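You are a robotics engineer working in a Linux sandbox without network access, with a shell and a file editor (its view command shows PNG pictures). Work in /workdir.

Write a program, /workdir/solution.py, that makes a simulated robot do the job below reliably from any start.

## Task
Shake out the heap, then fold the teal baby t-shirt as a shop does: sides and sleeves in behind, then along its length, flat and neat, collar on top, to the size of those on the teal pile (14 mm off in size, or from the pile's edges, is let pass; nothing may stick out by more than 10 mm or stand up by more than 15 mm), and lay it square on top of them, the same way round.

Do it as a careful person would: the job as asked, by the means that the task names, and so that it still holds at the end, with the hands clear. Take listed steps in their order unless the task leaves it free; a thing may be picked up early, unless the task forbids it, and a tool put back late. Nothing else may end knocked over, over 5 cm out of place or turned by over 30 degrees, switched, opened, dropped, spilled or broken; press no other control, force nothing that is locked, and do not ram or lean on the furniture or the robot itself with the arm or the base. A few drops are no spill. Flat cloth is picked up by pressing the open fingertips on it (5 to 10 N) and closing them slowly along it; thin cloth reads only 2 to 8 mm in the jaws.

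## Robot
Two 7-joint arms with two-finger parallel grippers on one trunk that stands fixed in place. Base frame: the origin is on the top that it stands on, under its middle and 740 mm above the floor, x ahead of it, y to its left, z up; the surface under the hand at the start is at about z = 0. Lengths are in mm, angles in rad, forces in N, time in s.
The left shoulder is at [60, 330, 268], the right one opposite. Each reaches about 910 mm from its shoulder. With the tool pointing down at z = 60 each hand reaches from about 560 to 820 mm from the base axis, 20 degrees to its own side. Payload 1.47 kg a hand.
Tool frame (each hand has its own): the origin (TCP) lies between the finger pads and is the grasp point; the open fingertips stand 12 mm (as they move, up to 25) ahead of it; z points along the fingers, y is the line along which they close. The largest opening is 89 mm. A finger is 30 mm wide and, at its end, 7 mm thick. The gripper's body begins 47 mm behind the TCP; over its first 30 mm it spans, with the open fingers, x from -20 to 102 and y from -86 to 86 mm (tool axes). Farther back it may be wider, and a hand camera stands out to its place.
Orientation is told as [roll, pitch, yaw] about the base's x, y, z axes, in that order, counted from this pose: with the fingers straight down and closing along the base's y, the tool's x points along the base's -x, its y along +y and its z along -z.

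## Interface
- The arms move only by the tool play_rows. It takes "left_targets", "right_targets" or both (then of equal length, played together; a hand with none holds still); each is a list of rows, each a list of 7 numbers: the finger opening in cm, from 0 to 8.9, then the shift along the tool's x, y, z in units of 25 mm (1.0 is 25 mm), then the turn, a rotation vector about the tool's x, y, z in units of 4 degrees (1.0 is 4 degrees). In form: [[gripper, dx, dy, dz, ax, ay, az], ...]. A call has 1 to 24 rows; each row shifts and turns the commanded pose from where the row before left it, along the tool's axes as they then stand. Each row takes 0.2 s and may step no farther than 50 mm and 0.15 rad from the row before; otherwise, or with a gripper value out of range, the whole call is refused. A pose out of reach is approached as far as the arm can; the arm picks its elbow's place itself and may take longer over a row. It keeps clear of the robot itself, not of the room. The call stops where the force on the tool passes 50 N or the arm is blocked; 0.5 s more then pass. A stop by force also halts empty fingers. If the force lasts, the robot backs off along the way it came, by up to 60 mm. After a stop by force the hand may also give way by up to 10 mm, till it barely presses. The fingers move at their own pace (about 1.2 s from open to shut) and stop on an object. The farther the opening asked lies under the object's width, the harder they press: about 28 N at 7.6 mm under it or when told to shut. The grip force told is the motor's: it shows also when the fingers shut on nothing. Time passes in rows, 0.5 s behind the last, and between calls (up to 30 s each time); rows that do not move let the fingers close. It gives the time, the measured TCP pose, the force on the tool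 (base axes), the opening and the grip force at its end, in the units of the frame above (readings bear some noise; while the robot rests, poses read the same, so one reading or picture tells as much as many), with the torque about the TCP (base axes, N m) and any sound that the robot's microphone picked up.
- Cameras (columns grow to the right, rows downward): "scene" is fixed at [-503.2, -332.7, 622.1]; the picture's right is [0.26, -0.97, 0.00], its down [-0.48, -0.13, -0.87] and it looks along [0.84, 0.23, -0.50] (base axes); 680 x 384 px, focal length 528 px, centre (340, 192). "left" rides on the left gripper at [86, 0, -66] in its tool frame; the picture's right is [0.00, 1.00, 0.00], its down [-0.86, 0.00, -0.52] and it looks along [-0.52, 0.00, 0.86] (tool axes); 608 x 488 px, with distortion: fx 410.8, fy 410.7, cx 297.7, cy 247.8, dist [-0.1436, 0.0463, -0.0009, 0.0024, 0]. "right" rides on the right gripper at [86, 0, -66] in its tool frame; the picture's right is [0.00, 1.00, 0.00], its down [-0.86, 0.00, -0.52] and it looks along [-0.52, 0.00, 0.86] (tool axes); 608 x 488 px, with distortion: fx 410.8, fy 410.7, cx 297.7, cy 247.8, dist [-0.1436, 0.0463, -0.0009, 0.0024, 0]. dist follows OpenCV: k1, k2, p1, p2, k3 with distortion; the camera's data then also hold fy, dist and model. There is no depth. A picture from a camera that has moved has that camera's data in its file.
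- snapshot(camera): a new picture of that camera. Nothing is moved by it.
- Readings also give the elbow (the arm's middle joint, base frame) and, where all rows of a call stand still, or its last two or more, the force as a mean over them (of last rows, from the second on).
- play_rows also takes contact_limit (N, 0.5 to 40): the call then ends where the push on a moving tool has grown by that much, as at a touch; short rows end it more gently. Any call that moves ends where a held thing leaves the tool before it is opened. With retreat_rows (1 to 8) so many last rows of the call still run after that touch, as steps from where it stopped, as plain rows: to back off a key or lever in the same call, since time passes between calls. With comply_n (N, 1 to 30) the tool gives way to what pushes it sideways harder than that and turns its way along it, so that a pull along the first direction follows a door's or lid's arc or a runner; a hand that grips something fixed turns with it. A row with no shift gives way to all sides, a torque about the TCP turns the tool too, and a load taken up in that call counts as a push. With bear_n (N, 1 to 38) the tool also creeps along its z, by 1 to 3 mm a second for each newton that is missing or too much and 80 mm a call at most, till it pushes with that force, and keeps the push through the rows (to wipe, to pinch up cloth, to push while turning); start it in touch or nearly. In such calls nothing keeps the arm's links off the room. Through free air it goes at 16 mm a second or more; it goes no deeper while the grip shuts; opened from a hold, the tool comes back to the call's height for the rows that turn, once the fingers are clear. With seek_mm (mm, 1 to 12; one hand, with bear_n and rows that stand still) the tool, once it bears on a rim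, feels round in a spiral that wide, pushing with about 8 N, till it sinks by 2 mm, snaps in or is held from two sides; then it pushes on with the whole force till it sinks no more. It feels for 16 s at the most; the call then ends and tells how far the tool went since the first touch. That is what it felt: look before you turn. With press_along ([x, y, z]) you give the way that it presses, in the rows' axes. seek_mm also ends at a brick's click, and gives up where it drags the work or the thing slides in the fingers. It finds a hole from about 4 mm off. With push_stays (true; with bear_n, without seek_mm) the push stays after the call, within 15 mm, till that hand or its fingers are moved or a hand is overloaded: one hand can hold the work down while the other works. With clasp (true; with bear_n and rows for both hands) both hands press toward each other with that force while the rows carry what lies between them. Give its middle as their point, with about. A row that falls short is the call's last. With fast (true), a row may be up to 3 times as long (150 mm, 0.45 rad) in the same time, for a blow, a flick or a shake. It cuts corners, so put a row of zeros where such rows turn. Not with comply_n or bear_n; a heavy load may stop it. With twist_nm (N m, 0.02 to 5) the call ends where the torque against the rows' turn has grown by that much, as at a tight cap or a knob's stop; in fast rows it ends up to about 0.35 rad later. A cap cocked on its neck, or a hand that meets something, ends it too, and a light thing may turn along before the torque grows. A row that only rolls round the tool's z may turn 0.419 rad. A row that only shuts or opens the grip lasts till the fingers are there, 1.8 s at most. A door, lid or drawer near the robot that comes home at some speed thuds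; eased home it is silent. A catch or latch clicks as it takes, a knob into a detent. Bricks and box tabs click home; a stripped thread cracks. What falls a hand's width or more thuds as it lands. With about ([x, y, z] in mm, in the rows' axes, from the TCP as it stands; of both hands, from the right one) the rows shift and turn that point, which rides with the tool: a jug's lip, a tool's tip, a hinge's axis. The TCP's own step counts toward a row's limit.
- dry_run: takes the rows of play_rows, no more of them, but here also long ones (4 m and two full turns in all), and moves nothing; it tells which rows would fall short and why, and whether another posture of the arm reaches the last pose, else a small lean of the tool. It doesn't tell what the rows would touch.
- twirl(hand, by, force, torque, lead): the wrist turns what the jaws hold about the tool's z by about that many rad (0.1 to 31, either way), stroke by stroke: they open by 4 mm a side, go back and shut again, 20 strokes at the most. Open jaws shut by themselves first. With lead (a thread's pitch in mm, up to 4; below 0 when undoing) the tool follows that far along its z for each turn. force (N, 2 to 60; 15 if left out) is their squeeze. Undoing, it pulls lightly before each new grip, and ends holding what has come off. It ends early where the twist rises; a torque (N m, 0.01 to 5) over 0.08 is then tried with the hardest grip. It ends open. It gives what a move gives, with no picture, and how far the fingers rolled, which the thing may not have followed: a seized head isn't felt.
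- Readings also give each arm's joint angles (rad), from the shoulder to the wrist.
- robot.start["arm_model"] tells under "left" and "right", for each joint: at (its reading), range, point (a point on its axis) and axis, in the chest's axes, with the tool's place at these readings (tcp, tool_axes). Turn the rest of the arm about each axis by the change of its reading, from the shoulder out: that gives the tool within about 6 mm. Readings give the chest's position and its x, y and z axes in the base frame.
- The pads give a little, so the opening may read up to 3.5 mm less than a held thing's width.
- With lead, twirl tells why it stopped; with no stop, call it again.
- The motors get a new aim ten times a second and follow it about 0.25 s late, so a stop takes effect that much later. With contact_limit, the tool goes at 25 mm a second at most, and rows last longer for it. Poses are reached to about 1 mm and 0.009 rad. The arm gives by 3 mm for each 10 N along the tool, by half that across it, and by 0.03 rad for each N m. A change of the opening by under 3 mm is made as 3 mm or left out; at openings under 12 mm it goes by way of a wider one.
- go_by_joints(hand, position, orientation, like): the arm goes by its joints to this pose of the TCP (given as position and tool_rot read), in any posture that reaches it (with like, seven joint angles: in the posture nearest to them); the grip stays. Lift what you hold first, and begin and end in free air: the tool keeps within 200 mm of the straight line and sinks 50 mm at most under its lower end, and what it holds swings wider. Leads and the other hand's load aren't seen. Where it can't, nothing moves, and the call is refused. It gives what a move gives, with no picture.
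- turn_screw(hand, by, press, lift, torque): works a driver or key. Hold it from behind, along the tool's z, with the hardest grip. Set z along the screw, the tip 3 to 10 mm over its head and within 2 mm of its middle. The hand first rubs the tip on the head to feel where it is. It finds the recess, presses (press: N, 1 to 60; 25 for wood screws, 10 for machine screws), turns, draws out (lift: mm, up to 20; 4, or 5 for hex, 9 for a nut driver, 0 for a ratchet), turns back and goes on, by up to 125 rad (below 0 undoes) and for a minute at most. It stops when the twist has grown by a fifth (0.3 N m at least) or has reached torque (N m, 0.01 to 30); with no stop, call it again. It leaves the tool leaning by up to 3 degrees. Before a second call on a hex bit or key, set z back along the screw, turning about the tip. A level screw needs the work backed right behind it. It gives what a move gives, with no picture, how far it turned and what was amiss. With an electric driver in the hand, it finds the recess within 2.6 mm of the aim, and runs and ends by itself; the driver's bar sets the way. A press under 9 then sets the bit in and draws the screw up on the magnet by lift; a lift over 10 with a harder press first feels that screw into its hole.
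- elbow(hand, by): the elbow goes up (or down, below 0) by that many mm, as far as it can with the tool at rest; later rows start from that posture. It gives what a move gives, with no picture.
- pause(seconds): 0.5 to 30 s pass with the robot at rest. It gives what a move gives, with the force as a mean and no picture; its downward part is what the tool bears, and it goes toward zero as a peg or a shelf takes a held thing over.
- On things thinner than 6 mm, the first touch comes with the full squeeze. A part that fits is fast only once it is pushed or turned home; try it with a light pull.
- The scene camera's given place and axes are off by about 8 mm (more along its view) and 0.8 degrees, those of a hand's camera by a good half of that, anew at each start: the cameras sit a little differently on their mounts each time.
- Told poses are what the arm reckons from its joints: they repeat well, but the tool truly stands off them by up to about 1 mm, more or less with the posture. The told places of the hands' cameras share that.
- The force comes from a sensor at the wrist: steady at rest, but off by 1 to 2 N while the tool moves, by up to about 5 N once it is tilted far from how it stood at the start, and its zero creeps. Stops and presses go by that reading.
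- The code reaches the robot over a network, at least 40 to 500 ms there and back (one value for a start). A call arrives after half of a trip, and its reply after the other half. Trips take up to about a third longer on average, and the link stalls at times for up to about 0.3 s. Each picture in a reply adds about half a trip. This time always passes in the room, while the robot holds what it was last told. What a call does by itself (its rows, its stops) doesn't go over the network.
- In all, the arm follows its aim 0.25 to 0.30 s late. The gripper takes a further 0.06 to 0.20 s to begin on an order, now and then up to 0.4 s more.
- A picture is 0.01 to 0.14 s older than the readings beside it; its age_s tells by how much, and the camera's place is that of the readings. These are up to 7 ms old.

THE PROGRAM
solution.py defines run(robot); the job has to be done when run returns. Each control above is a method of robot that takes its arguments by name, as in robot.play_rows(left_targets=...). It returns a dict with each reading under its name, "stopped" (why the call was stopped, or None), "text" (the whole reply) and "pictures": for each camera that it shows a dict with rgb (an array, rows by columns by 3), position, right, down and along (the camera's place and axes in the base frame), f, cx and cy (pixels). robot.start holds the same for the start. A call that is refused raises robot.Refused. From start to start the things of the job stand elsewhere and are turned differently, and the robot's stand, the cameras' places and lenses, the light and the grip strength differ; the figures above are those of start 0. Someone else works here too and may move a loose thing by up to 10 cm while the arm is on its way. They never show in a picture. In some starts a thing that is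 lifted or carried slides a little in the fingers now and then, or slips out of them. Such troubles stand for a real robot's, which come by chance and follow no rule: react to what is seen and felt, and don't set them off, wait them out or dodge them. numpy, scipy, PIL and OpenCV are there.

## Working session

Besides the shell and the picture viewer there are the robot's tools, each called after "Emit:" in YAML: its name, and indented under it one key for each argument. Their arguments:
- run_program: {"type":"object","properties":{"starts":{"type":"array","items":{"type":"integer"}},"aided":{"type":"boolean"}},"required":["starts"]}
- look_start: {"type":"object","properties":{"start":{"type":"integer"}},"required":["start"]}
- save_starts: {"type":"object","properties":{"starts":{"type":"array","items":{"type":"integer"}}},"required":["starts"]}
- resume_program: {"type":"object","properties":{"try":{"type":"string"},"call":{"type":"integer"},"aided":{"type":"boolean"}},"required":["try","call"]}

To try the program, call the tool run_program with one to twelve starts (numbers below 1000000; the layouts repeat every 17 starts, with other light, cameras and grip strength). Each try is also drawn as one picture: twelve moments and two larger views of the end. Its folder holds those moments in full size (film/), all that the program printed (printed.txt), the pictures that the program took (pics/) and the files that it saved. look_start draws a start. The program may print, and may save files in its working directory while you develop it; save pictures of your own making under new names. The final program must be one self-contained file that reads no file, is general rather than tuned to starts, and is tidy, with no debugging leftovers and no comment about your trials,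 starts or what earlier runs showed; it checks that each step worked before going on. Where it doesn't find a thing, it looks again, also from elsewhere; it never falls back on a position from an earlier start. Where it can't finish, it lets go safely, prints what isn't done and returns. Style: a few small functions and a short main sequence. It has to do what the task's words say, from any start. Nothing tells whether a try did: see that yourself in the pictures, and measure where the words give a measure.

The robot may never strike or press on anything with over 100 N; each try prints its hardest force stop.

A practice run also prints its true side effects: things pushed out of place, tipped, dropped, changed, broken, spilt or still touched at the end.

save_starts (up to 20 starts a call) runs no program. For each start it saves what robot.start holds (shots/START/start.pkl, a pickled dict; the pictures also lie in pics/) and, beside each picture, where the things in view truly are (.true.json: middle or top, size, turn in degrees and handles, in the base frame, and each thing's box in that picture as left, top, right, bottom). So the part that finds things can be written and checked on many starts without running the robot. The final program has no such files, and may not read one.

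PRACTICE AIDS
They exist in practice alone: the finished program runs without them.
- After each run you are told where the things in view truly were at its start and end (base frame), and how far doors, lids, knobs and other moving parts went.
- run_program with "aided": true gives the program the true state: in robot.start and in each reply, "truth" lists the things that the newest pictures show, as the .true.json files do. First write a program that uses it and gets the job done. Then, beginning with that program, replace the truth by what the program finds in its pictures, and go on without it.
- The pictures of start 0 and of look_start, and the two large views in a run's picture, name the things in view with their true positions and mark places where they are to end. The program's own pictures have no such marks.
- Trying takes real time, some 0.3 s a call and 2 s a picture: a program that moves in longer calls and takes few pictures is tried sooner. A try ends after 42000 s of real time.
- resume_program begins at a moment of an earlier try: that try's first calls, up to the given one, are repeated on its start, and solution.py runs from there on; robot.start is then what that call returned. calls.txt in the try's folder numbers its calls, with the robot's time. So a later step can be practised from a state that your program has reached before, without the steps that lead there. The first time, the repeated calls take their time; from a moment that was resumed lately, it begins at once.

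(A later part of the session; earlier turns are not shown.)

```bash
cd /workdir; ls dev; wc -l dev/p*.py dev/m5.py dev/dbg.py
```

```text
build.sh
data.py
dbg.py
e1.py
e10.py
e11.py
e12.py
e2.py
e3.py
e4.py
e5.py
e6.py
e7.py
e8.py
e9.py
ed.py
lib0.py
m1.py
m2.py
m3.py
m4.py
m5.py
mk.sh
mock.py
names.py
old
p1_motion.py
p2_vision.py
p3_cell.py
p4_unfold.py
p5_fold.py
p6_stack.py
seq.sh
sheet.py
sheet.sh
showpk.py
smoke.sh
t_cal.py
t_col.py
t_cuff.py
t_flat.py
t_h.py
t_heap.py
t_heap2.py
t_hem.py
t_hem0.py
t_hem2.py
t_p4.py
t_pile.py
t_plan.py
t_rel.py
t_room.py
t_survey.py
t_yel.py
tile.py
x0.py
x1.py
x2.py
x3.py
x4.py
  213 dev/p1_motion.py
  281 dev/p2_vision.py
  190 dev/p3_cell.py
  107 dev/p4_unfold.py
   74 dev/p5_fold.py
   83 dev/p6_stack.py
   23 dev/m5.py
   85 dev/dbg.py
 1056 total
```

```bash
cd /workdir/dev; cat p1_motion.py p3_cell.py
```

```text
from itertools import permutations, product

import cv2
import numpy as np
from scipy.ndimage import distance_transform_edt, gaussian_filter1d, map_coordinates, maximum_filter1d
from scipy.optimize import least_squares
from scipy.spatial.transform import Rotation

# Lengths are in mm and angles in degrees. A hand's pose is [x, y, z, yaw, tilt, opening]:
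# its camera looks toward the heading `yaw`, and the more steeply down the greater the tilt.
HANDS = ("left", "right")
SIDE = {"left": 1, "right": -1}
BASE = {"left": np.array([60.0, 330.0]), "right": np.array([60.0, -330.0])}
CAMERA = np.array([86.0, 0.0, -66.0])
OPEN = 89.0
# Spheres (x, y, z, radius) that cover a hand, in its tool frame; the last two move out with the fingers.
HAND_SHAPE = np.array([[0, 0, 0, 20], [0, 0, -75, 55], [88, 0, -68, 28], [-15, 0, -125, 48], [0, 0, -180, 45],
                       [0, 20, -62, 24], [0, -20, -62, 24]])
# The robot's mast and arm bases as upright cylinders (x, y, radius, height).
POSTS = np.array([[0, 0, 25, 600], [0, 0, 50, 70], [48, 0, 32, 105], [60, 330, 60, 330], [60, -330, 60, 330]])

# The flat shirt's outline as (distance from the hem, distance from the middle line).
HALF_PATTERN = np.array([[0, 126], [188, 129], [182, 168], [245, 205], [298, 114], [320, 65], [336, 45]])
PATTERN = np.vstack([HALF_PATTERN, [[324, 0]], HALF_PATTERN[::-1] * [1, -1]]).astype(float)
HEM, LENGTH = 252.0, 336.0


class Setback(Exception):
    """A step did not work as planned."""


# ---------------------------------------------------------------- geometry

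def norm(v):
    return np.linalg.norm(v, axis=-1)


def unit(v):
    return np.asarray(v, float) / max(norm(v), 1e-9)


def heading(v):
    return np.degrees(np.arctan2(v[1], v[0]))


def direction(angle):
    return np.array([np.cos(np.radians(angle)), np.sin(np.radians(angle))])


def across(v):
    return np.array([-v[1], v[0]])


def wrap(angle, period=360):
    return (angle + period / 2) % period - period / 2


def tool_axes(yaw, tilt):
    return Rotation.from_euler("yz", [tilt, yaw], degrees=True).as_matrix() @ np.diag([-1.0, 1.0, -1.0])


def tip(opening):
    """How far the fingertips stand ahead of the TCP."""
    return np.sqrt(52.3 ** 2 - (opening / 2 - 10) ** 2) - 26.9


def easy_yaw(hand, at):
    """The yaw at which the wrist is in the middle of its range."""
    return 180 + heading(np.asarray(at)[:2] - BASE[hand])


def wrist_yaw(hand, at, yaw, period=360):
    return easy_yaw(hand, at) + wrap(yaw - easy_yaw(hand, at), period)


def pose(at, z, yaw, opening, tilt=0.0):
    return np.array([at[0], at[1], z, yaw, tilt, opening], float)


def view_pose(at, height, yaw=180.0, tilt=20.0):
    """The pose that puts the hand's camera at this height over a point."""
    tcp = np.array([at[0], at[1], height]) - tool_axes(yaw, tilt) @ CAMERA
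    return pose(tcp, tcp[2], yaw, OPEN, tilt)


def park_pose(hand):
    return pose(BASE[hand] + [200, 130 * SIDE[hand]], 340, 180, OPEN)


def arc(hand, start, goal, count):
    """Poses on the way from one to another that bends round the arm's base."""
    ends = np.array([start[:2], goal[:2]]) - BASE[hand]
    way = np.linspace(start, goal, count + 1)
    way[:, :2] = BASE[hand] + (np.linspace(*norm(ends), count + 1) * direction(np.linspace(*heading(ends.T), count + 1))).T
    return way[1:]


def spheres(p):
    return p[:3] + (HAND_SHAPE[:, :3] * [1, 1 + p[5] / 40, 1]) @ tool_axes(p[3], p[4]).T


def reach_margin(hand, p):
    """By how many mm, or degrees of the wrist, a pose lies inside the arm's range."""
    wrist = p[:3] - 269 * tool_axes(p[3], p[4])[:, 2]
    span = np.hypot(norm(wrist[:2] - BASE[hand]) - 76, wrist[2] - 268)
    mast = norm(np.linspace(BASE[hand], p[:2], 25)).min() - 75
    return min(span - 138, 645 - span, mast, 2 * (171 - abs(p[3] - easy_yaw(hand, p))))


def within_reach(hand, p):
    """The pose, leaned about its fingertips if it lies too near the arm's base."""
    if reach_margin(hand, p) > 8:
        return p
    leaned = [p + [*(0.43 * tilt * direction(p[3])), 0.17 * abs(tilt), 0, tilt, 0] for tilt in (0, 4, -4, 8, -8)]
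    return max(leaned, key=lambda q: min(reach_margin(hand, q), 8))


def post_margin(p, posts=POSTS):
    centres = spheres(p)[:, None]
    beside = norm(centres[..., :2] - posts[:, :2]) - posts[:, 2]
    above = np.maximum(centres[..., 2] - posts[:, 3], 0)
    return (np.hypot(np.maximum(beside, 0), above) - HAND_SHAPE[:, 3:]).min()


def pair_margin(left, right):
    """The gap between the two hands, or between the two arms seen from above."""
    hands = norm(spheres(left)[:, None] - spheres(right)) - HAND_SHAPE[:, 3] - HAND_SHAPE[:, 3:]
    arms = [np.linspace(BASE[hand], p[:2], 25) for hand, p in zip(HANDS, (left, right))]
    return min(hands.min(), norm(arms[0][:, None] - arms[1]).min() - 90)


# ---------------------------------------------------------------- motion

class Arms:
    """Moves both hands through waypoints and keeps track of their commanded poses."""

    def __init__(self, robot):
        self.robot, self.reading = robot, robot.start
        self.at, self.frame = {}, {}
        for hand in HANDS:
            where = self.reading[hand + "_position"]
            self.at[hand] = pose(where, 0, easy_yaw(hand, where), 0)
            self.sync(hand)
            self.at[hand][5] = self.opening(hand) if self.opening(hand) > 15 else 0

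    def opening(self, hand):
        return self.reading[hand + "_gripper_width"]

    def force(self, hand):
        return np.array(self.reading[hand + "_ft_force"])

    def sync(self, hand):
        """Take the measured pose as the commanded one."""
        turn = Rotation.from_euler("xyz", self.reading[hand + "_tool_rot"])
        _, tilt, yaw = turn.as_euler("xyz", degrees=True)
        at = self.at[hand]
        at[:5] = *self.reading[hand + "_position"], at[3] + wrap(yaw - at[3]), tilt
        self.frame[hand] = turn.as_matrix() @ tool_axes(0, 0)

    def rows(self, hand, poses):
        rows = []
        for p in poses:
            frame, to = self.frame[hand], tool_axes(p[3], p[4])
            shift = frame.T @ (p[:3] - self.at[hand][:3]) / 25
            turn = Rotation.from_matrix(frame.T @ to).as_rotvec(degrees=True) / 4
            rows.append([float(v) for v in (np.clip(p[5] / 10, 0, 8.9), *shift, *turn)])
            self.at[hand], self.frame[hand] = p.copy(), to
        return rows

    def move(self, paths, step=45.0, **options):
        """Play the hands' waypoints together, in rows of at most `step` mm."""
        paths = {h: [self.at[h], *np.atleast_2d(np.array(p, float))] for h, p in paths.items()}
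        count = max(len(p) for p in paths.values())
        paths = {h: np.array(p + [p[-1]] * (count - len(p))) for h, p in paths.items()}
        turn = 20.0 if step > 49 else 7.5
        times = []
        for i in range(count - 1):
            legs = np.array([p[i + 1] - p[i] for p in paths.values()])
            n = max(1, int(np.ceil(max(norm(legs[:, :3]).max() / step, norm(legs[:, 3:5]).max() / turn))))
            times += list(i + np.arange(1, n + 1) / n)
        if step > 49:
            options["fast"] = True
        for first in range(0, len(times), 24):
            rows = {h + "_targets": self.rows(h, np.array([np.interp(times[first:first + 24], range(count), c)
                                                           for c in p.T]).T) for h, p in paths.items()}
            self.reading = self.robot.play_rows(**rows, **options)
            if not self.arrived(paths, "contact_limit" in options):
                break

    def arrived(self, hands, may_touch):
        stopped = self.reading["stopped"]
        for hand in hands:
            miss = norm(self.reading[hand + "_position"] - self.at[hand][:3])
            if stopped or miss > 4 + 0.4 * norm(self.force(hand)):
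                self.sync(hand)
                if not stopped and miss > 15:
                    stopped = f"the {hand} hand fell short by {miss:.0f} mm"
        if stopped and not (may_touch and "as was asked" in stopped):
            raise Setback(stopped)
        return not stopped

    def raise_elbows(self):
        """An elbow swings aside as its hand goes about; bring it back over the arm."""
        for hand in HANDS:
            aside = across(unit(self.at[hand][:2] - BASE[hand])) @ (self.reading[hand + "_elbow"][:2] - BASE[hand])
            if abs(aside) > 95:
                self.reading = self.robot.elbow(hand=hand, by=200)

    def shifted(self, hand, dx=0.0, dy=0.0, dz=0.0, opening=None):
        p = self.at[hand] + [dx, dy, dz, 0, 0, 0]
        p[5] = p[5] if opening is None else opening
        return p



# ---------------------------------------------------------------- the robot at its table

def raised(poses, heights):
    return {hand: poses[hand] + [0, 0, max(0, z - poses[hand][2]), 0, 0, 0] for hand, z in zip(HANDS, heights)}


class Cell(Arms):
    """The arms with their cameras and what they know of the table."""

    MAP_CENTRE, MAP_HALF = np.array([260.0, -100.0]), (380, 720)

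    def __init__(self, robot):
        super().__init__(robot)
        self.mount = {hand: np.zeros(6) for hand in HANDS}
        self.map_origin = self.MAP_CENTRE - self.MAP_HALF
        self.table = self.room = self.spot = self.shirt_at = self.pile_at = None

    def picture(self, hand):
        return remounted(self.robot.snapshot(camera=hand)["pictures"][hand], self.mount[hand])

    def travel(self, goals):
        """Go to these poses by the safest route through free air; a hand without one keeps out of the way."""
        parks = {hand: park_pose(hand) for hand in HANDS}
        goals = {**parks, **goals}
        routes = [[goals]]
        for heights in ((280, 280), (280, 430), (430, 280)):
            up, aside, over = (raised(poses, heights) for poses in (self.at, parks, goals))
            routes += [[up, over, goals], [up, aside, over, goals]]
        for stage in min(routes, key=self.risk):
            change = np.abs([stage[hand] - self.at[hand] for hand in HANDS])
            count = int(np.ceil(max(norm(change[:, :3]).max() / 75, change[:, 3].max() / 18, change[:, 5].max() / 100)))
            if count:
                self.swing(stage, count)
                self.raise_elbows()

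    def swing(self, stage, count):
        try:
            self.move({hand: arc(hand, self.at[hand], stage[hand], count) for hand in HANDS}, step=120)
        except Setback:
            if self.reading["stopped"]:
                raise
            self.raise_elbows()
            self.move({hand: arc(hand, self.at[hand], stage[hand], 2 * count) for hand in HANDS})

    def risk(self, route):
        margins = []
        for start, goal in zip([self.at] + route, route):
            if norm([goal[hand] - start[hand] for hand in HANDS]).max() > 1:
                margins += self.margins({hand: arc(hand, start[hand], goal[hand], 16) for hand in HANDS}, 20)
        return np.sum(np.minimum(np.subtract(margins, 15), 0) ** 2) + 300 * len(route)

    def margins(self, plan, berth=0):
        """The room that the hands have along their tracks: to things, to the ends of their reach, to each other."""
        room = [min(reach_margin(hand, p), self.clearance(p)) for hand in plan for p in plan[hand]]
        count = len(room) // len(plan)
        pairs = zip(*(plan.get(hand, [park_pose(hand)] * count) for hand in HANDS))
        return room + [pair_margin(*pair) - berth for pair in pairs]

    def pieces(self, picture, near, z):
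        """The pieces of cloth on the table that a picture shows, the nearest to a point first."""
        view = TopView(picture, near, z, (330, 400))
        pieces = [Cloth(view, c) for c in outlines(grow(grow(view.teal, 2), -2))]
        return sorted((c for c in pieces if sample(self.table, c.centre - self.map_origin)),
                      key=lambda c: norm(c.centre - near))

    def find(self, near, z=2.0, height=520):
        """The piece of cloth nearest to a point; it is looked for from several places."""
        for attempt in range(5):
            hand = "left" if near[1] > -100 else "right"
            over = np.clip(near, [190, -750], [400, 450]) + 70 * (attempt > 1) * direction(120 * attempt)
            self.travel({hand: view_pose(over, min(height + 60 * attempt, 560), 180 + 25 * SIDE[hand] * (attempt % 2))})
            for cloth in self.pieces(self.picture(hand), near, z)[:1]:
                near = cloth.centre
                if cloth.whole or attempt == 4:
                    return cloth
        raise Setback("the cloth is not to be seen")

    def find_shirt(self, z=2.0, height=520):
        cloth = self.find(self.shirt_at, z, height)
        self.shirt_at = cloth.centre
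        return cloth

    def relief(self, at, floor):
        """Two pictures from side by side, and the height of everything round a point."""
        hand, pictures = "left" if at[1] > -100 else "right", []
        for aside in (45, -45):
            self.travel({hand: view_pose(np.maximum(at + [25, aside], [190, -750]), floor + 315, 180, 24)})
            pictures.append(self.picture(hand))
        return Relief(pictures, at, floor)

    def posts(self):
        return np.vstack([POSTS, [*self.pile_at, 115, 50]])

    def clearance(self, p):
        """The gap between a hand and what stands on the table, which is taken to lean away upward."""
        if self.room is None:
            return post_margin(p)
        fingers = Frame(p[:2], direction(p[3])).place(list(product((-15, 15), (-p[5] / 2 - 7, p[5] / 2 + 7))))
        centres = np.vstack([spheres(p), np.c_[fingers, [p[2] - 25] * 4]])
        room = sample(self.room, centres[:, :2] - self.map_origin) - np.r_[HAND_SHAPE[:, 3], [3] * 4]
        return min(post_margin(p, self.posts()), (room + 0.33 * centres[:, 2] + 3 * np.maximum(centres[:, 2] - 320, 0)).min())

    def assign(self, *choices):
        """Give each track of the best choice the hand, and the way round, that leave the most room."""
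        plans = []
        for rank, tracks in enumerate(choices):
            for hands, turns in product(permutations(HANDS, len(tracks)), product((0, 180), repeat=len(tracks))):
                plan = {hand: np.array(track) for hand, track in zip(hands, tracks)}
                for (hand, track), turn in zip(plan.items(), turns):
                    middle = track.mean(0)
                    track[:, 3] += wrist_yaw(hand, middle, middle[3] + turn) - middle[3]
                    track[:] = [within_reach(hand, p) for p in track]
                margins = self.margins(plan)
                plans.append((min(margins), np.minimum(margins, 40).mean() - 0.005 * sum(turns) - 2 * rank, plan))
        least, _, plan = max(plans, key=lambda p: 3 * min(p[0], 10) + p[1])
        self.least, self.best = least, plan
        return plan if least > -8 else None

    def pinch(self, plan, slide=(0, 0)):
        """Set the open fingertips on the cloth at each track's first pose and close them along it."""
        self.travel({hand: track[0] + [0, 0, 105, 0, 0, 0] for hand, track in plan.items()})
        paths = {}
        for hand, track in plan.items():
            down, width = track[0], track[0, 5]
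            paths[hand] = [down + [0, 0, dz, 0, 0, 0] for dz in (4, 0, 0)]
            for share in (0.2, 0.4, 0.6, 1.0):
                left = width * (1 - share)
                paths[hand].append(down + [*np.multiply(slide, share), tip(left) - tip(width), 0, 0, left - width])
        self.move(paths, step=12)
        self.check_hold(plan)

    def check_hold(self, hands):
        if any(self.opening(hand) < 1.1 for hand in hands):
            raise Setback("there is no cloth in the jaws")

    def carry(self, plan, step=45.0):
        self.move({hand: track[1:] for hand, track in plan.items()}, step)
        self.check_hold(plan)

    def press(self, hand, at, yaw, height, opening=OPEN, force=8):
        """Set the fingertips down on cloth that stands at most this high."""
        self.travel({hand: pose(at, tip(opening) + height + 50, yaw, opening)})
        self.move({hand: self.shifted(hand, dz=-50)}, step=12)
        self.move({hand: self.shifted(hand, dz=-44)}, step=4, contact_limit=force)

    def release(self, hands, way=(0, 0), opening=24):
        """Open, and brush the held edge out along `way` in rising."""
        self.move({hand: [self.shifted(hand, *np.multiply(way, share), dz, opening)
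                          for share, dz in ((0, 0), (0, 0), (0.6, 2), (1, 25), (1, 110))] for hand in hands})


def survey(cell):
    """Look the table over, calibrate the cameras, and find the heap, the pile and room to work."""
    stations = [([280, 100], [280, -520], 520, 180), ([280, 210], [280, -330], 420, 95),
                ([430, 120], [430, -300], 480, 265), ([280, 330], [280, -150], 520, 180)]
    pictures, views = {hand: [] for hand in HANDS}, []
    for *places, height, yaw in stations:
        cell.travel({hand: view_pose(at, height, yaw) for hand, at in zip(HANDS, places)})
        for hand in HANDS:
            pictures[hand].append(cell.robot.snapshot(camera=hand)["pictures"][hand])
    for hand, y in zip(HANDS, (150, -350)):
        cell.mount[hand] = mount_error(pictures[hand], np.array([260, y]))
        views += [TopView(remounted(p, cell.mount[hand]), cell.MAP_CENTRE, 2, cell.MAP_HALF) for p in pictures[hand]]
    bare = [view.bare_table() for view in views]
    votes = np.sum(bare, axis=0)
    cell.table = filled(cv2.convexHull(np.concatenate(outlines(votes > 0, 20000)))[:, 0], votes.shape)
    teal = opened(np.any([view.teal for view in views], axis=0) & (votes == 0), 6)
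    pieces = [c for c in outlines(teal) if cell.table[filled(c, votes.shape)].mean() > 0.7]
    if len(pieces) < 2:
        raise Setback("the shirt and the pile are not both to be seen")
    heap, pile = sorted(pieces[:2], key=lambda c: cv2.contourArea(c) / np.prod(cv2.minAreaRect(c)[1]))
    cell.shirt_at, cell.pile_at = heap.mean(0) + cell.map_origin, pile.mean(0) + cell.map_origin
    clear_below = 2 * votes >= np.sum([view.seen & ~view.teal for view in views], axis=0).clip(1)
    clear_above = np.any([view.raised(mask | view.teal, 70) for view, mask in zip(views, bare)], axis=0)
    cloth = grow(filled(heap, votes.shape) | filled(pile, votes.shape), 12)
    cell.room = -depth_map(grow(grow(clear_below & clear_above | cloth, 14), -14))
    cell.spot = work_spot(cell)


def work_spot(cell):
    """The middle of the best place to spread the shirt, with its length along x."""
    spots = np.array(list(product(range(200, 330, 2), range(-120, 140, 4))), float)
    shape = PATTERN - [LENGTH / 2, 0]
    rim = np.vstack([shape, -shape, [[-LENGTH / 2, 0], [LENGTH / 2, 0]]])
    places = spots[:, None] + rim
    posts = (norm(places[:, :, None] - cell.posts()[:, :2]) - cell.posts()[:, 2]).min(2)
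    room = np.minimum(sample(cell.room, places - cell.map_origin), posts).min(1)
    return spots[np.argmax(np.minimum(room, 25) - 1.5 * np.abs(spots[:, 1]))]
```

```bash
cd /workdir/dev; cat p2_vision.py
```

```text
# ---------------------------------------------------------------- seeing

def project(picture, points):
    """Pixel places of points in the base frame."""
    rays = (points - picture["position"]) @ camera_axes(picture)
    x, y = rays[..., 0] / rays[..., 2], rays[..., 1] / rays[..., 2]
    k1, k2, p1, p2, _ = picture["dist"]
    r2 = x * x + y * y
    scale = np.where((rays[..., 2] > 1) & (r2 < 1.5), 1 + k1 * r2 + k2 * r2 * r2, 1e3)
    u = picture["cx"] + picture["f"] * (x * scale + 2 * p1 * x * y + p2 * (r2 + 2 * x * x))
    v = picture["cy"] + picture["fy"] * (y * scale + 2 * p2 * x * y + p1 * (r2 + 2 * y * y))
    return u.astype(np.float32), v.astype(np.float32)


def camera_axes(picture):
    return np.array([picture[name] for name in ("right", "down", "along")]).T


def remounted(picture, error):
    """The picture with its camera shifted and turned by `error`, given in the camera's axes."""
    axes = camera_axes(picture)
    right, down, along = (axes @ Rotation.from_rotvec(error[3:], degrees=True).as_matrix()).T
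    return dict(picture, position=picture["position"] + axes @ error[:3], right=right, down=down, along=along)


class TopView:
    """A picture redrawn on the level z, one pixel to the mm: pixel = (x, y) - origin."""

    def __init__(self, picture, centre, z=2.0, half=(330, 330)):
        self.picture, self.origin, self.level = picture, np.round(centre[:2]) - half, z
        x, y = np.meshgrid(*(first + np.arange(2 * h) for first, h in zip(self.origin, half)))
        u, v = project(picture, np.dstack([x, y, np.full(x.shape, z)]))
        rgb = np.ascontiguousarray(picture["rgb"])
        self.rgb = cv2.remap(rgb, u, v, cv2.INTER_LINEAR)
        fingers = cv2.blur(rgb.max(2), (5, 5)) < 55
        fingers[:rgb.shape[0] * 2 // 3] = False
        clear = ~grow(opened(fingers, 5), 6)
        self.seen = grow(cv2.remap(clear.astype(np.uint8), u, v, cv2.INTER_NEAREST), -2)
        smooth = cv2.GaussianBlur(self.rgb.astype(np.float32), (0, 0), 1.2)
        self.light = smooth.mean(2)
        red, green, blue = np.moveaxis(smooth / (3 * self.light[..., None] + 15), 2, 0)
        self.yellowness = (red + green) / 2 - blue
        wood = (green - red)[self.seen & (self.yellowness > 0.07)]
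        self.greenness = green - red - (np.median(wood) if len(wood) else -0.07)
        self.teal = self.seen & (self.greenness > 0.095)

    def grain(self, scale=6):
        """Local contrast, free of shading."""
        level = np.log(self.light + 10)
        return level - cv2.GaussianBlur(level, (0, 0), scale)

    def bare_table(self):
        rough = cv2.blur(np.abs(self.grain()), (13, 13)) > 0.05
        return opened(self.seen & (self.greenness < 0.04) & (self.yellowness > 0.04) & ~rough, 8)

    def raised(self, mask, z):
        """Where the lines of sight onto a mask pass through the level z."""
        *foot, height = self.picture["position"] - [*self.origin, 0]
        shrink = cv2.getRotationMatrix2D(tuple(foot), 0, 1 - z / height)
        return cv2.warpAffine(mask.astype(np.uint8), shrink, mask.shape[::-1]) > 0


def grow(mask, by):
    """Widen a mask by some mm, or shrink it if `by` is negative."""
    disc = cv2.getStructuringElement(cv2.MORPH_ELLIPSE, (2 * abs(by) + 1,) * 2)
    return (cv2.dilate if by > 0 else cv2.erode)(mask.astype(np.uint8), disc) > 0


def opened(mask, by):
    return grow(grow(mask, -by), by)


def outlines(mask, least=6000):
    found = cv2.findContours(mask.astype(np.uint8), cv2.RETR_EXTERNAL, cv2.CHAIN_APPROX_NONE)[0]
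    return sorted((c[:, 0] for c in found if cv2.contourArea(c) > least), key=cv2.contourArea, reverse=True)


def filled(polygon, shape):
    return cv2.fillPoly(np.zeros(shape, np.uint8), [np.round(polygon).astype(np.int32)], 1) > 0


def depth_map(mask):
    """How far each pixel lies outside a mask (negative: inside)."""
    return distance_transform_edt(~mask) - distance_transform_edt(mask)


def sample(image, places):
    x, y = np.moveaxis(np.round(places).astype(int), -1, 0)
    return image[np.clip(y, 0, image.shape[0] - 1), np.clip(x, 0, image.shape[1] - 1)]


def mount_error(pictures, centre):
    """Find how a hand's camera sits on its mount, so that the table agrees in all its pictures."""
    error = np.zeros(6)
    for _ in range(2):
        views = [TopView(remounted(p, error), centre, 0) for p in pictures]
        layers = [(v.grain(), grow(v.bare_table(), -26)) for v in views]
        pairs = [(a, b, matches(*layers[a], *layers[b])) for a in range(len(views)) for b in range(a)]
        pairs = [(views[a].picture, views[b].picture, m + np.tile(views[0].origin, 2)) for a, b, m in pairs if len(m)]

        def misfit(change):
            gaps = [landing(a, m[:, :2], change) - landing(b, m[:, 2:], change) for a, b, m in pairs]
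            return np.concatenate([g.ravel() for g in gaps] + [(error + change) / np.repeat([4, 0.5], 3)])

        error = error + least_squares(misfit, np.zeros(6), loss="cauchy").x
    return error


def matches(first, first_ok, second, second_ok, size=24, reach=22):
    """Places (x1, y1, x2, y2) at which the same patch of wood shows in two top views."""
    found, edge = [], size + reach
    for y, x in np.argwhere((first_ok & second_ok)[edge:-edge:20, edge:-edge:20]) * 20 + edge:
        score = cv2.matchTemplate(second[y - edge:y + edge, x - edge:x + edge],
                                  first[y - size:y + size, x - size:x + size], cv2.TM_CCOEFF_NORMED)
        _, best, _, (dx, dy) = cv2.minMaxLoc(score)
        if best > 0.45:
            found.append([x, y, x + dx - reach, y + dy - reach])
    return np.array(found, float)


def landing(picture, places, change):
    """Where the rays through these places on the table land once the camera is remounted."""
    moved = remounted(picture, change)
    rays = (np.c_[places, np.zeros(len(places))] - picture["position"]) @ camera_axes(picture) @ camera_axes(moved).T
    return (moved["position"] - rays * moved["position"][2] / rays[:, 2:])[:, :2]


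class Cloth:
    """The silhouette of one piece of teal cloth in a top view."""

    def __init__(self, view, contour):
        self.view, self.mask = view, filled(contour, view.seen.shape)
        self.whole = not (grow(self.mask, 3) & ~view.seen).any()
        self.area = self.mask.sum()
        self.points = np.argwhere(self.mask)[::7, ::-1] + view.origin
        self.centre = self.points.mean(0)
        self.yellow = np.argwhere(self.mask & (view.yellowness > 0.13))[:, ::-1] + view.origin
        self.face_up = len(self.yellow) > 150
        loop = contour[::1 if cv2.contourArea(contour, True) > 0 else -1] + view.origin
        run = np.cumsum(norm(loop - np.roll(loop, 1, 0)))
        self.outline = np.array([np.interp(np.arange(0, run[-1], 2.0), run, c) for c in loop.T]).T
        self.stitched = self.stitching() > 0.03

    def corners(self, arm=15):
        """Convex corners as (place on the outline, inward direction, turn), the sharpest first."""
        before = self.outline - np.roll(self.outline, arm, 0)
        after = np.roll(self.outline, -arm, 0) - self.outline
        turn = wrap(heading(after.T) - heading(before.T))
        peak = (turn == maximum_filter1d(turn, 2 * arm - 5, mode="wrap")) & (turn > 35)
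        order = sorted(np.flatnonzero(peak), key=lambda i: -turn[i])
        return [(i, unit(unit(after[i]) - unit(before[i])), turn[i]) for i in order]

    def stitching(self):
        """For each place on the outline, how clearly a stitched line runs a finger's width inside it."""
        smooth = gaussian_filter1d(self.outline, 5, axis=0, mode="wrap")
        ahead = np.roll(smooth, -5, 0) - np.roll(smooth, 5, 0)
        inward = (across(ahead.T) / norm(ahead)).T
        places = smooth[:, None] + inward[:, None] * np.arange(4, 29)[:, None] - self.view.origin
        shade = gaussian_filter1d(map_coordinates(self.view.grain(), places.T[::-1], order=1), 6, mode="wrap")
        return (np.minimum(shade[:-10], shade[10:]) - shade[5:-5]).max(0)

    def hem(self):
        """The hem's two corners, with the cloth on their left: a straight, stitched edge of the right length."""
        best, ends = 0.74, None
        for (i, _, _), (j, _, _) in permutations([c for c in self.corners() if c[2] < 130], 2):
            places = (i + np.arange((j - i) % len(self.outline) + 1)) % len(self.outline)
            edge = self.outline[places] - self.outline[i]
            share = norm(edge[-1]) / HEM
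            straight = np.abs(edge @ across(unit(edge[-1]))).max() < (36 if share > 0.9 else 12)
            if straight and 0.75 < share < 1.04 and self.stitched[places].mean() > best:
                best, ends = self.stitched[places].mean(), self.outline[[i, j]]
        self.hem_score = best
        return ends

    def nearest(self, places):
        """The points of the outline that lie nearest to some places."""
        return self.outline[norm(self.outline - np.array(places)[:, None]).argmin(1)]


class Relief:
    """The height of the surface round a point: the level at which two pictures of it agree."""

    def __init__(self, pictures, centre, floor):
        self.pictures, self.origin = pictures, np.round(centre) - 130
        levels, scores = floor + np.arange(-9, 63, 1.5), []
        for z in levels:
            views = [TopView(p, centre, z, (130, 130)) for p in pictures]
            first, second = (view.grain(3) * grow(view.seen, -8) for view in views)
            both, *own = (cv2.GaussianBlur(a, (0, 0), 4) for a in (first * second, first ** 2, second ** 2))
            scores.append(both / np.sqrt(own[0] * own[1] + 1e-12))
        self.height, self.sure = levels[np.argmax(scores, 0)], opened(np.max(scores, 0) > 0.65, 5)

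    def within(self, frame, size):
        """The measured points (x, y, z) inside a rectangle."""
        points = np.c_[np.argwhere(self.sure)[:, ::-1] + self.origin, self.height[self.sure]]
        return points[(np.abs(frame.local(points[:, :2])) < np.divide(size, 2)).all(1)]


class Frame:
    """A shirt's own axes: `along` runs from the hem to the collar."""

    def __init__(self, origin, along):
        self.origin, self.along, self.side = np.array(origin, float), unit(along), across(unit(along))

    def place(self, local):
        return self.origin + np.array(local, float) @ [self.along, self.side]

    def local(self, place):
        return (place - self.origin) @ np.transpose([self.along, self.side])


def fit_pattern(cloth, guess, lowest=-131, highest=131):
    """Fit the part of the shirt's outline between two distances from its middle line to a silhouette."""
    depth = depth_map(cloth.mask)
    rim = np.concatenate([np.linspace(a, b, int(norm(b - a) / 6), False)
                          for a, b in zip(PATTERN, np.roll(PATTERN, -1, 0))])
    rim = rim[(rim[:, 1] > lowest) & (rim[:, 1] < highest)]

    def gaps(fit):
        places = Frame(fit[:2], direction(fit[2])).place(rim) - cloth.view.origin
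        return map_coordinates(depth, places.T[::-1], order=1, mode="nearest")

    fit = least_squares(gaps, [*guess.origin, heading(guess.along)], loss="soft_l1", f_scale=3).x
    return Frame(fit[:2], direction(fit[2])), gaps(fit)


def spread_frame(cloth):
    """The axes of a shirt that lies spread along x, from the middle of its hem, and how far it is off its pattern."""
    fits = [fit_pattern(cloth, Frame(cloth.centre - [sign * 0.53 * LENGTH, 0], [sign, 0])) for sign in (1, -1)]
    return min(((frame, np.percentile(np.abs(gaps), 92)) for frame, gaps in fits), key=lambda fit: fit[1])


def box(cloth, along):
    """The axes at the middle of the rectangle that a folded shirt fills, and its length and width."""
    angle = cv2.minAreaRect(cloth.outline.astype(np.float32))[2]
    frame = Frame(cloth.centre, direction(heading(along) + wrap(angle - heading(along), 90)))
    stations = np.linspace(-45, 45, 7)
    slope = np.polyfit(stations, [np.mean(edges(cloth, frame, at)) for at in stations], 1)[0]
    frame = Frame(cloth.centre, frame.along + slope * frame.side)
    local = frame.local(cloth.outline)
    low, high = np.median([edges(cloth, frame, at) for at in stations], axis=0)
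    first, last = np.percentile(local[:, 0], [3, 99])
    return Frame(frame.place([(first + last) / 2, (low + high) / 2]), frame.along), np.array([last - first, high - low])


def edges(cloth, frame, at):
    """Where the cloth ends on either side, at this distance along the frame."""
    local = frame.local(cloth.outline)
    sides = local[np.abs(local[:, 0] - at) < 5, 1]
    if not len(sides):
        raise Setback("the shirt is not where it should be")
    return sides.min(), sides.max()


def print_direction(cloth):
    """From the bee's body to its wings, which is the way to the collar."""
    view = cloth.view
    wings = grow(cloth.mask, -8) & ~view.teal & (view.yellowness < 0.04) & (view.light > np.median(view.light[cloth.mask]))
    wings = np.argwhere(opened(wings, 3))[:, ::-1] + view.origin
    if not cloth.face_up or len(wings) < 50:
        raise Setback("the print is not to be seen")
    return unit(wings.mean(0) - cloth.yellow.mean(0))


def patch(view, frame, half):
    """A square cut from a top view, squared to a frame."""
    matrix = np.c_[frame.along, frame.side, frame.place([-half, -half]) - view.origin]
    return cv2.warpAffine(view.grain(), matrix, (2 * half + 1,) * 2, flags=cv2.WARP_INVERSE_MAP | cv2.INTER_LINEAR)


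def recognise(face, view, guess):
    """The axes of the patch `face` where it shows in a top view, and how well it matches."""
    best, found = 0, guess
    for turn in np.arange(-60, 61):
        frame = Frame(guess.origin, direction(heading(guess.along) + turn))
        _, score, _, at = cv2.minMaxLoc(cv2.matchTemplate(patch(view, frame, len(face) // 2 + 110), face, cv2.TM_CCOEFF_NORMED))
        if score > best:
            best, found = score, Frame(frame.place(np.subtract(at, 110)), frame.along)
    return found, best
```

```bash
cd /workdir/dev; cat p4_unfold.py p5_fold.py
```

```text
# ---------------------------------------------------------------- shaking out

def grip_pose(at, yaw, opening):
    return pose(at, tip(opening) + 0.5, yaw, opening)


def shake(cell, hands):
    flicks = V["flicks"] + [(0, 0, 0)] * 3
    cell.move({hand: [cell.shifted(hand, *flick) for flick in flicks] for hand in hands}, step=145)


def lift_shake_lay(cell, plan, shaken):
    """Each track holds the grip, three poses on the way up, and the way down onto the table."""
    cell.pinch(plan)
    cell.carry({hand: track[:4] for hand, track in plan.items()})
    if shaken:
        shake(cell, plan)
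    cell.carry({hand: track[3:] for hand, track in plan.items()})
    track = next(iter(plan.values()))
    way = unit(track[-1, :2] - track[-2, :2])
    spare = min(cell.clearance(track[-1] + [*(V["brush"] * way), 0, 0, 0, 24]) for track in plan.values())
    cell.release(plan, way * np.clip(V["brush"] + spare, 0, V["brush"]))
    cell.shirt_at = cell.spot


def one_tip_plan(cell, cloth, skip):
    """Hang the shirt from a tip and draw it out on the table: another tip then lies at its far end."""
    def promise(corner):
        stitched = np.take(cloth.stitched, corner[0] + np.arange(-20, 21), mode="wrap").mean()
        return 100 * stitched + corner[2] / 2 + norm(cloth.outline[corner[0]] - cloth.centre)

    tips = sorted(cloth.corners(), key=promise, reverse=True)
    for i, inward, _ in tips[skip % 3:] + tips:
        grip = grip_pose(cloth.outline[i] + 16 * inward, heading(inward), 36)
        yaw, choices = grip[3] + wrap(90 - grip[3], 180), []
        for side in V["sides"]:
            start, end = cell.spot - [0, 165 * side], cell.spot + [0, 185 * side]
            choices.append([[grip, pose(grip, 100, grip[3], 0), pose((grip[:2] + cell.spot) / 2, 300, grip[3], 0),
                             pose(cell.spot, 440, yaw, 0), pose(start, 400, yaw, 0), pose(start, 365, yaw, 0), pose(end, 34, yaw, 0)]])
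        plan = cell.assign(*choices)
        if plan:
            return plan
    raise Setback("no tip of the shirt is within reach")


def two_hand_plan(cell, places, drop, span, stop):
    """Tracks that lay out what hangs `drop` mm below two grips, ending `stop` mm along x from the work spot.
    They rise toward that end, so that loose parts come to hang on the face that will lie on top."""
    choices, middle = [], places.mean(0)
    turn = wrap(90 - heading(places[1] - places[0]), 180)
    for inset, skew in product((0, 10, 20), (0, 15, 35, -35)):
        end = cell.spot + [stop - np.sign(stop) * inset, 0]
        start = end - [np.sign(stop) * (drop + 8 - 1.5 * inset), 0]
        top = cell.spot + V["peel"] * (end - cell.spot)
        way = [(top, drop + 60), (cell.spot, drop + 100), (start, drop + 60), (start, drop + 22), (end, 31)]
        choices.append([])
        for place in places:
            aside = span / 2 * direction(heading(place - middle) + turn)
            yaw = heading(middle - place) - skew * np.sign(aside[1])
            choices[-1].append([grip_pose(place, yaw, 30), pose(place + 0.7 * (top - middle), 0.7 * drop, yaw, 0)]
                               + [pose(at + aside, z, yaw + turn, 0) for at, z in way])
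    return cell.assign(*choices)


def two_tips_plan(cell, cloth, held):
    """Take the tip that hung lowest from the last grips, and the tip that lies farthest from it."""
    hull = cv2.convexHull(cloth.outline.astype(np.float32))[:, 0]
    reach = norm(hull[:, None] - held)
    lowest = hull[np.argmax(reach.sum(1) * (reach.min(1) > 110))]
    tips = lowest, hull[norm(hull - lowest).argmax()]
    places = np.array([at + 13 * unit(cloth.points[norm(cloth.points - at) < 40].mean(0) - at) for at in tips])
    span = norm(places[1] - places[0])
    return two_hand_plan(cell, places, 245, span, 130) if span > 200 else None


def hem_plan(cell, ends, flip):
    """Lift the shirt by its hem and lay it down on the same face or on the other."""
    along = unit(ends[1] - ends[0])
    places = ends + 13 * np.outer([1, -1], along) + 11 * across(along)
    span = min(HEM - 26, norm(places[1] - places[0]) + 12)
    return two_hand_plan(cell, places, LENGTH - 14, span, np.sign(along[1]) * (-154 if flip else 154))


def spread_face_down(cell):
    """Shake the shirt out until it lies flat with its print underneath."""
    done, held = [], None
    for attempt in range(V["lays"]):
        cloth = cell.find_shirt()
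        frame, misfit = spread_frame(cloth)
        sleeves = np.abs(np.percentile(frame.local(cloth.outline)[:, 1], [0, 100]))
        log("sleeves", sleeves.round())
        if not cloth.face_up and misfit < 12 and sleeves.min() > V["sleeve"] - 9 * done.count("hem"):
            return cloth, frame
        hem = cloth.nearest(frame.place([[-20, 146], [-20, -146]])) if misfit < 20 else cloth.hem()
        flip = cloth.face_up or misfit >= 20 or sleeves.min() < 175
        way, plan = "hem", None if hem is None else hem_plan(cell, hem, flip)
        if not plan and done and done[-3:] != ["tips"] * 3:
            way, plan = "tips", two_tips_plan(cell, cloth, held)
        if not plan:
            way, plan = "tip", one_tip_plan(cell, cloth, done.count("tip"))
        done.append(way)
        log("WAY", way + "-flip" * (way == "hem" and bool(flip)))
        lift_shake_lay(cell, plan, way != "hem" or V["shake"] and misfit >= 20)
        held = np.array([track[-1, :2] for track in plan.values()])
    raise Setback("the shirt would not spread out flat")


# ---------------------------------------------------------------- folding

def fold_track(start, end, yaw, opening, last_z, arch=0.8):
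    """A grip whose inner finger stands on `start`, and the arc that takes it over to `end`."""
    way, radius = unit(end - start), norm(end - start) / 2
    track = [grip_pose(start - way * opening / 2, yaw, opening)]
    for angle in np.linspace(0, np.pi, 9)[1:]:
        height = arch * radius * np.sin(angle) + last_z * min(1, 2 * angle / np.pi)
        track.append(pose(start + way * radius * (1 - np.cos(angle)), tip(0) + height, yaw, 0))
    return track


def fold_over(cell, plan, way):
    opening = next(iter(plan.values()))[0, 5]
    cell.pinch(plan, way * opening / 2)
    cell.carry(plan)
    cell.release(plan, 26 * way)


def fold_side(cell, cloth, frame, side, line):
    """Turn one side and its sleeve over; `line` gives the fold's distance from the middle along the shirt."""
    local = frame.local(cloth.outline) * [1, side]
    sleeve = local[local[:, 1] > local[:, 1].max() - 12].mean(0)

    def track(along, edge, slack, last_z):
        start, end = edge - 22, 2 * line(along) - (edge - 22) + slack
        return fold_track(frame.place([along, side * start]), frame.place([along, side * end]), heading(frame.along), 28, last_z)

    arm = track(sleeve[0] - 5, sleeve[1], V["short"], V["sleeve_z"])
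    seams = [track(along, np.max(side * np.array(edges(cloth, frame, along))), V["hem_short"], 7) for along in (22, 40, 58)]
    plan = cell.assign(*[(arm, seam) for seam in seams])
    if not plan:
        raise Setback("there is no room to fold a side in")
    fold_over(cell, plan, -side * frame.side)


def fold_sides(cell, cloth, frame, width):
    fold_side(cell, cloth, frame, 1, lambda along: width / 2)
    cloth = cell.find_shirt(z=4)
    frame, _ = fit_pattern(cloth, frame, highest=55)
    stations = np.arange(20, 290, 30)
    first = np.poly1d(np.polyfit(stations, [edges(cloth, frame, at)[1] for at in stations], 1))
    log("edges", [np.round(edges(cloth, frame, at)).astype(int).tolist() for at in range(10, 310, 40)])
    fold_side(cell, cloth, frame, -1, lambda along: np.clip(width - first(along), width / 2 - 8, width / 2 + 8))
    cloth = cell.find_shirt(z=6)
    middle, size = box(cloth, frame.along)
    frame = Frame(middle.place([-size[0] / 2, 0]), middle.along)
    log("strip", size.round(), [np.round(edges(cloth, frame, at)).astype(int).tolist() for at in range(10, 310, 40)])
    return cloth, frame, size


def find_packet(cell):
    cloth = cell.find_shirt(z=12, height=330)
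    return cloth, *box(cloth, print_direction(cloth))


def fold_length(cell, frame, strip, length):
    """Bring the shoulders over onto the hem. They go up first, which draws the hem in to make room."""
    held = strip[0] - 46
    end = V["drawn"] + held - 2 * (length - 46) - V["bend"]
    yaw, tracks = heading(frame.side), []
    for side in (64, -64):
        way = [(held - 4, 45), (held - 5, 90), (held - 6, 125), (0.73 * held + 0.27 * end, 120),
               (0.43 * held + 0.57 * end, 103), (end + 36, 62), (end, 20)]
        tracks.append([grip_pose(frame.place([held + 17, side]), yaw, 34)]
                      + [pose(frame.place([a, side]), tip(0) + z, yaw, 0) for a, z in way])
    plan = cell.assign(tracks)
    if not plan:
        raise Setback("there is no room to fold the shirt in half")
    fold_over(cell, plan, -frame.along)
    cell.shirt_at = frame.place([end + length / 2 - 46, 0])
    return find_packet(cell)
```

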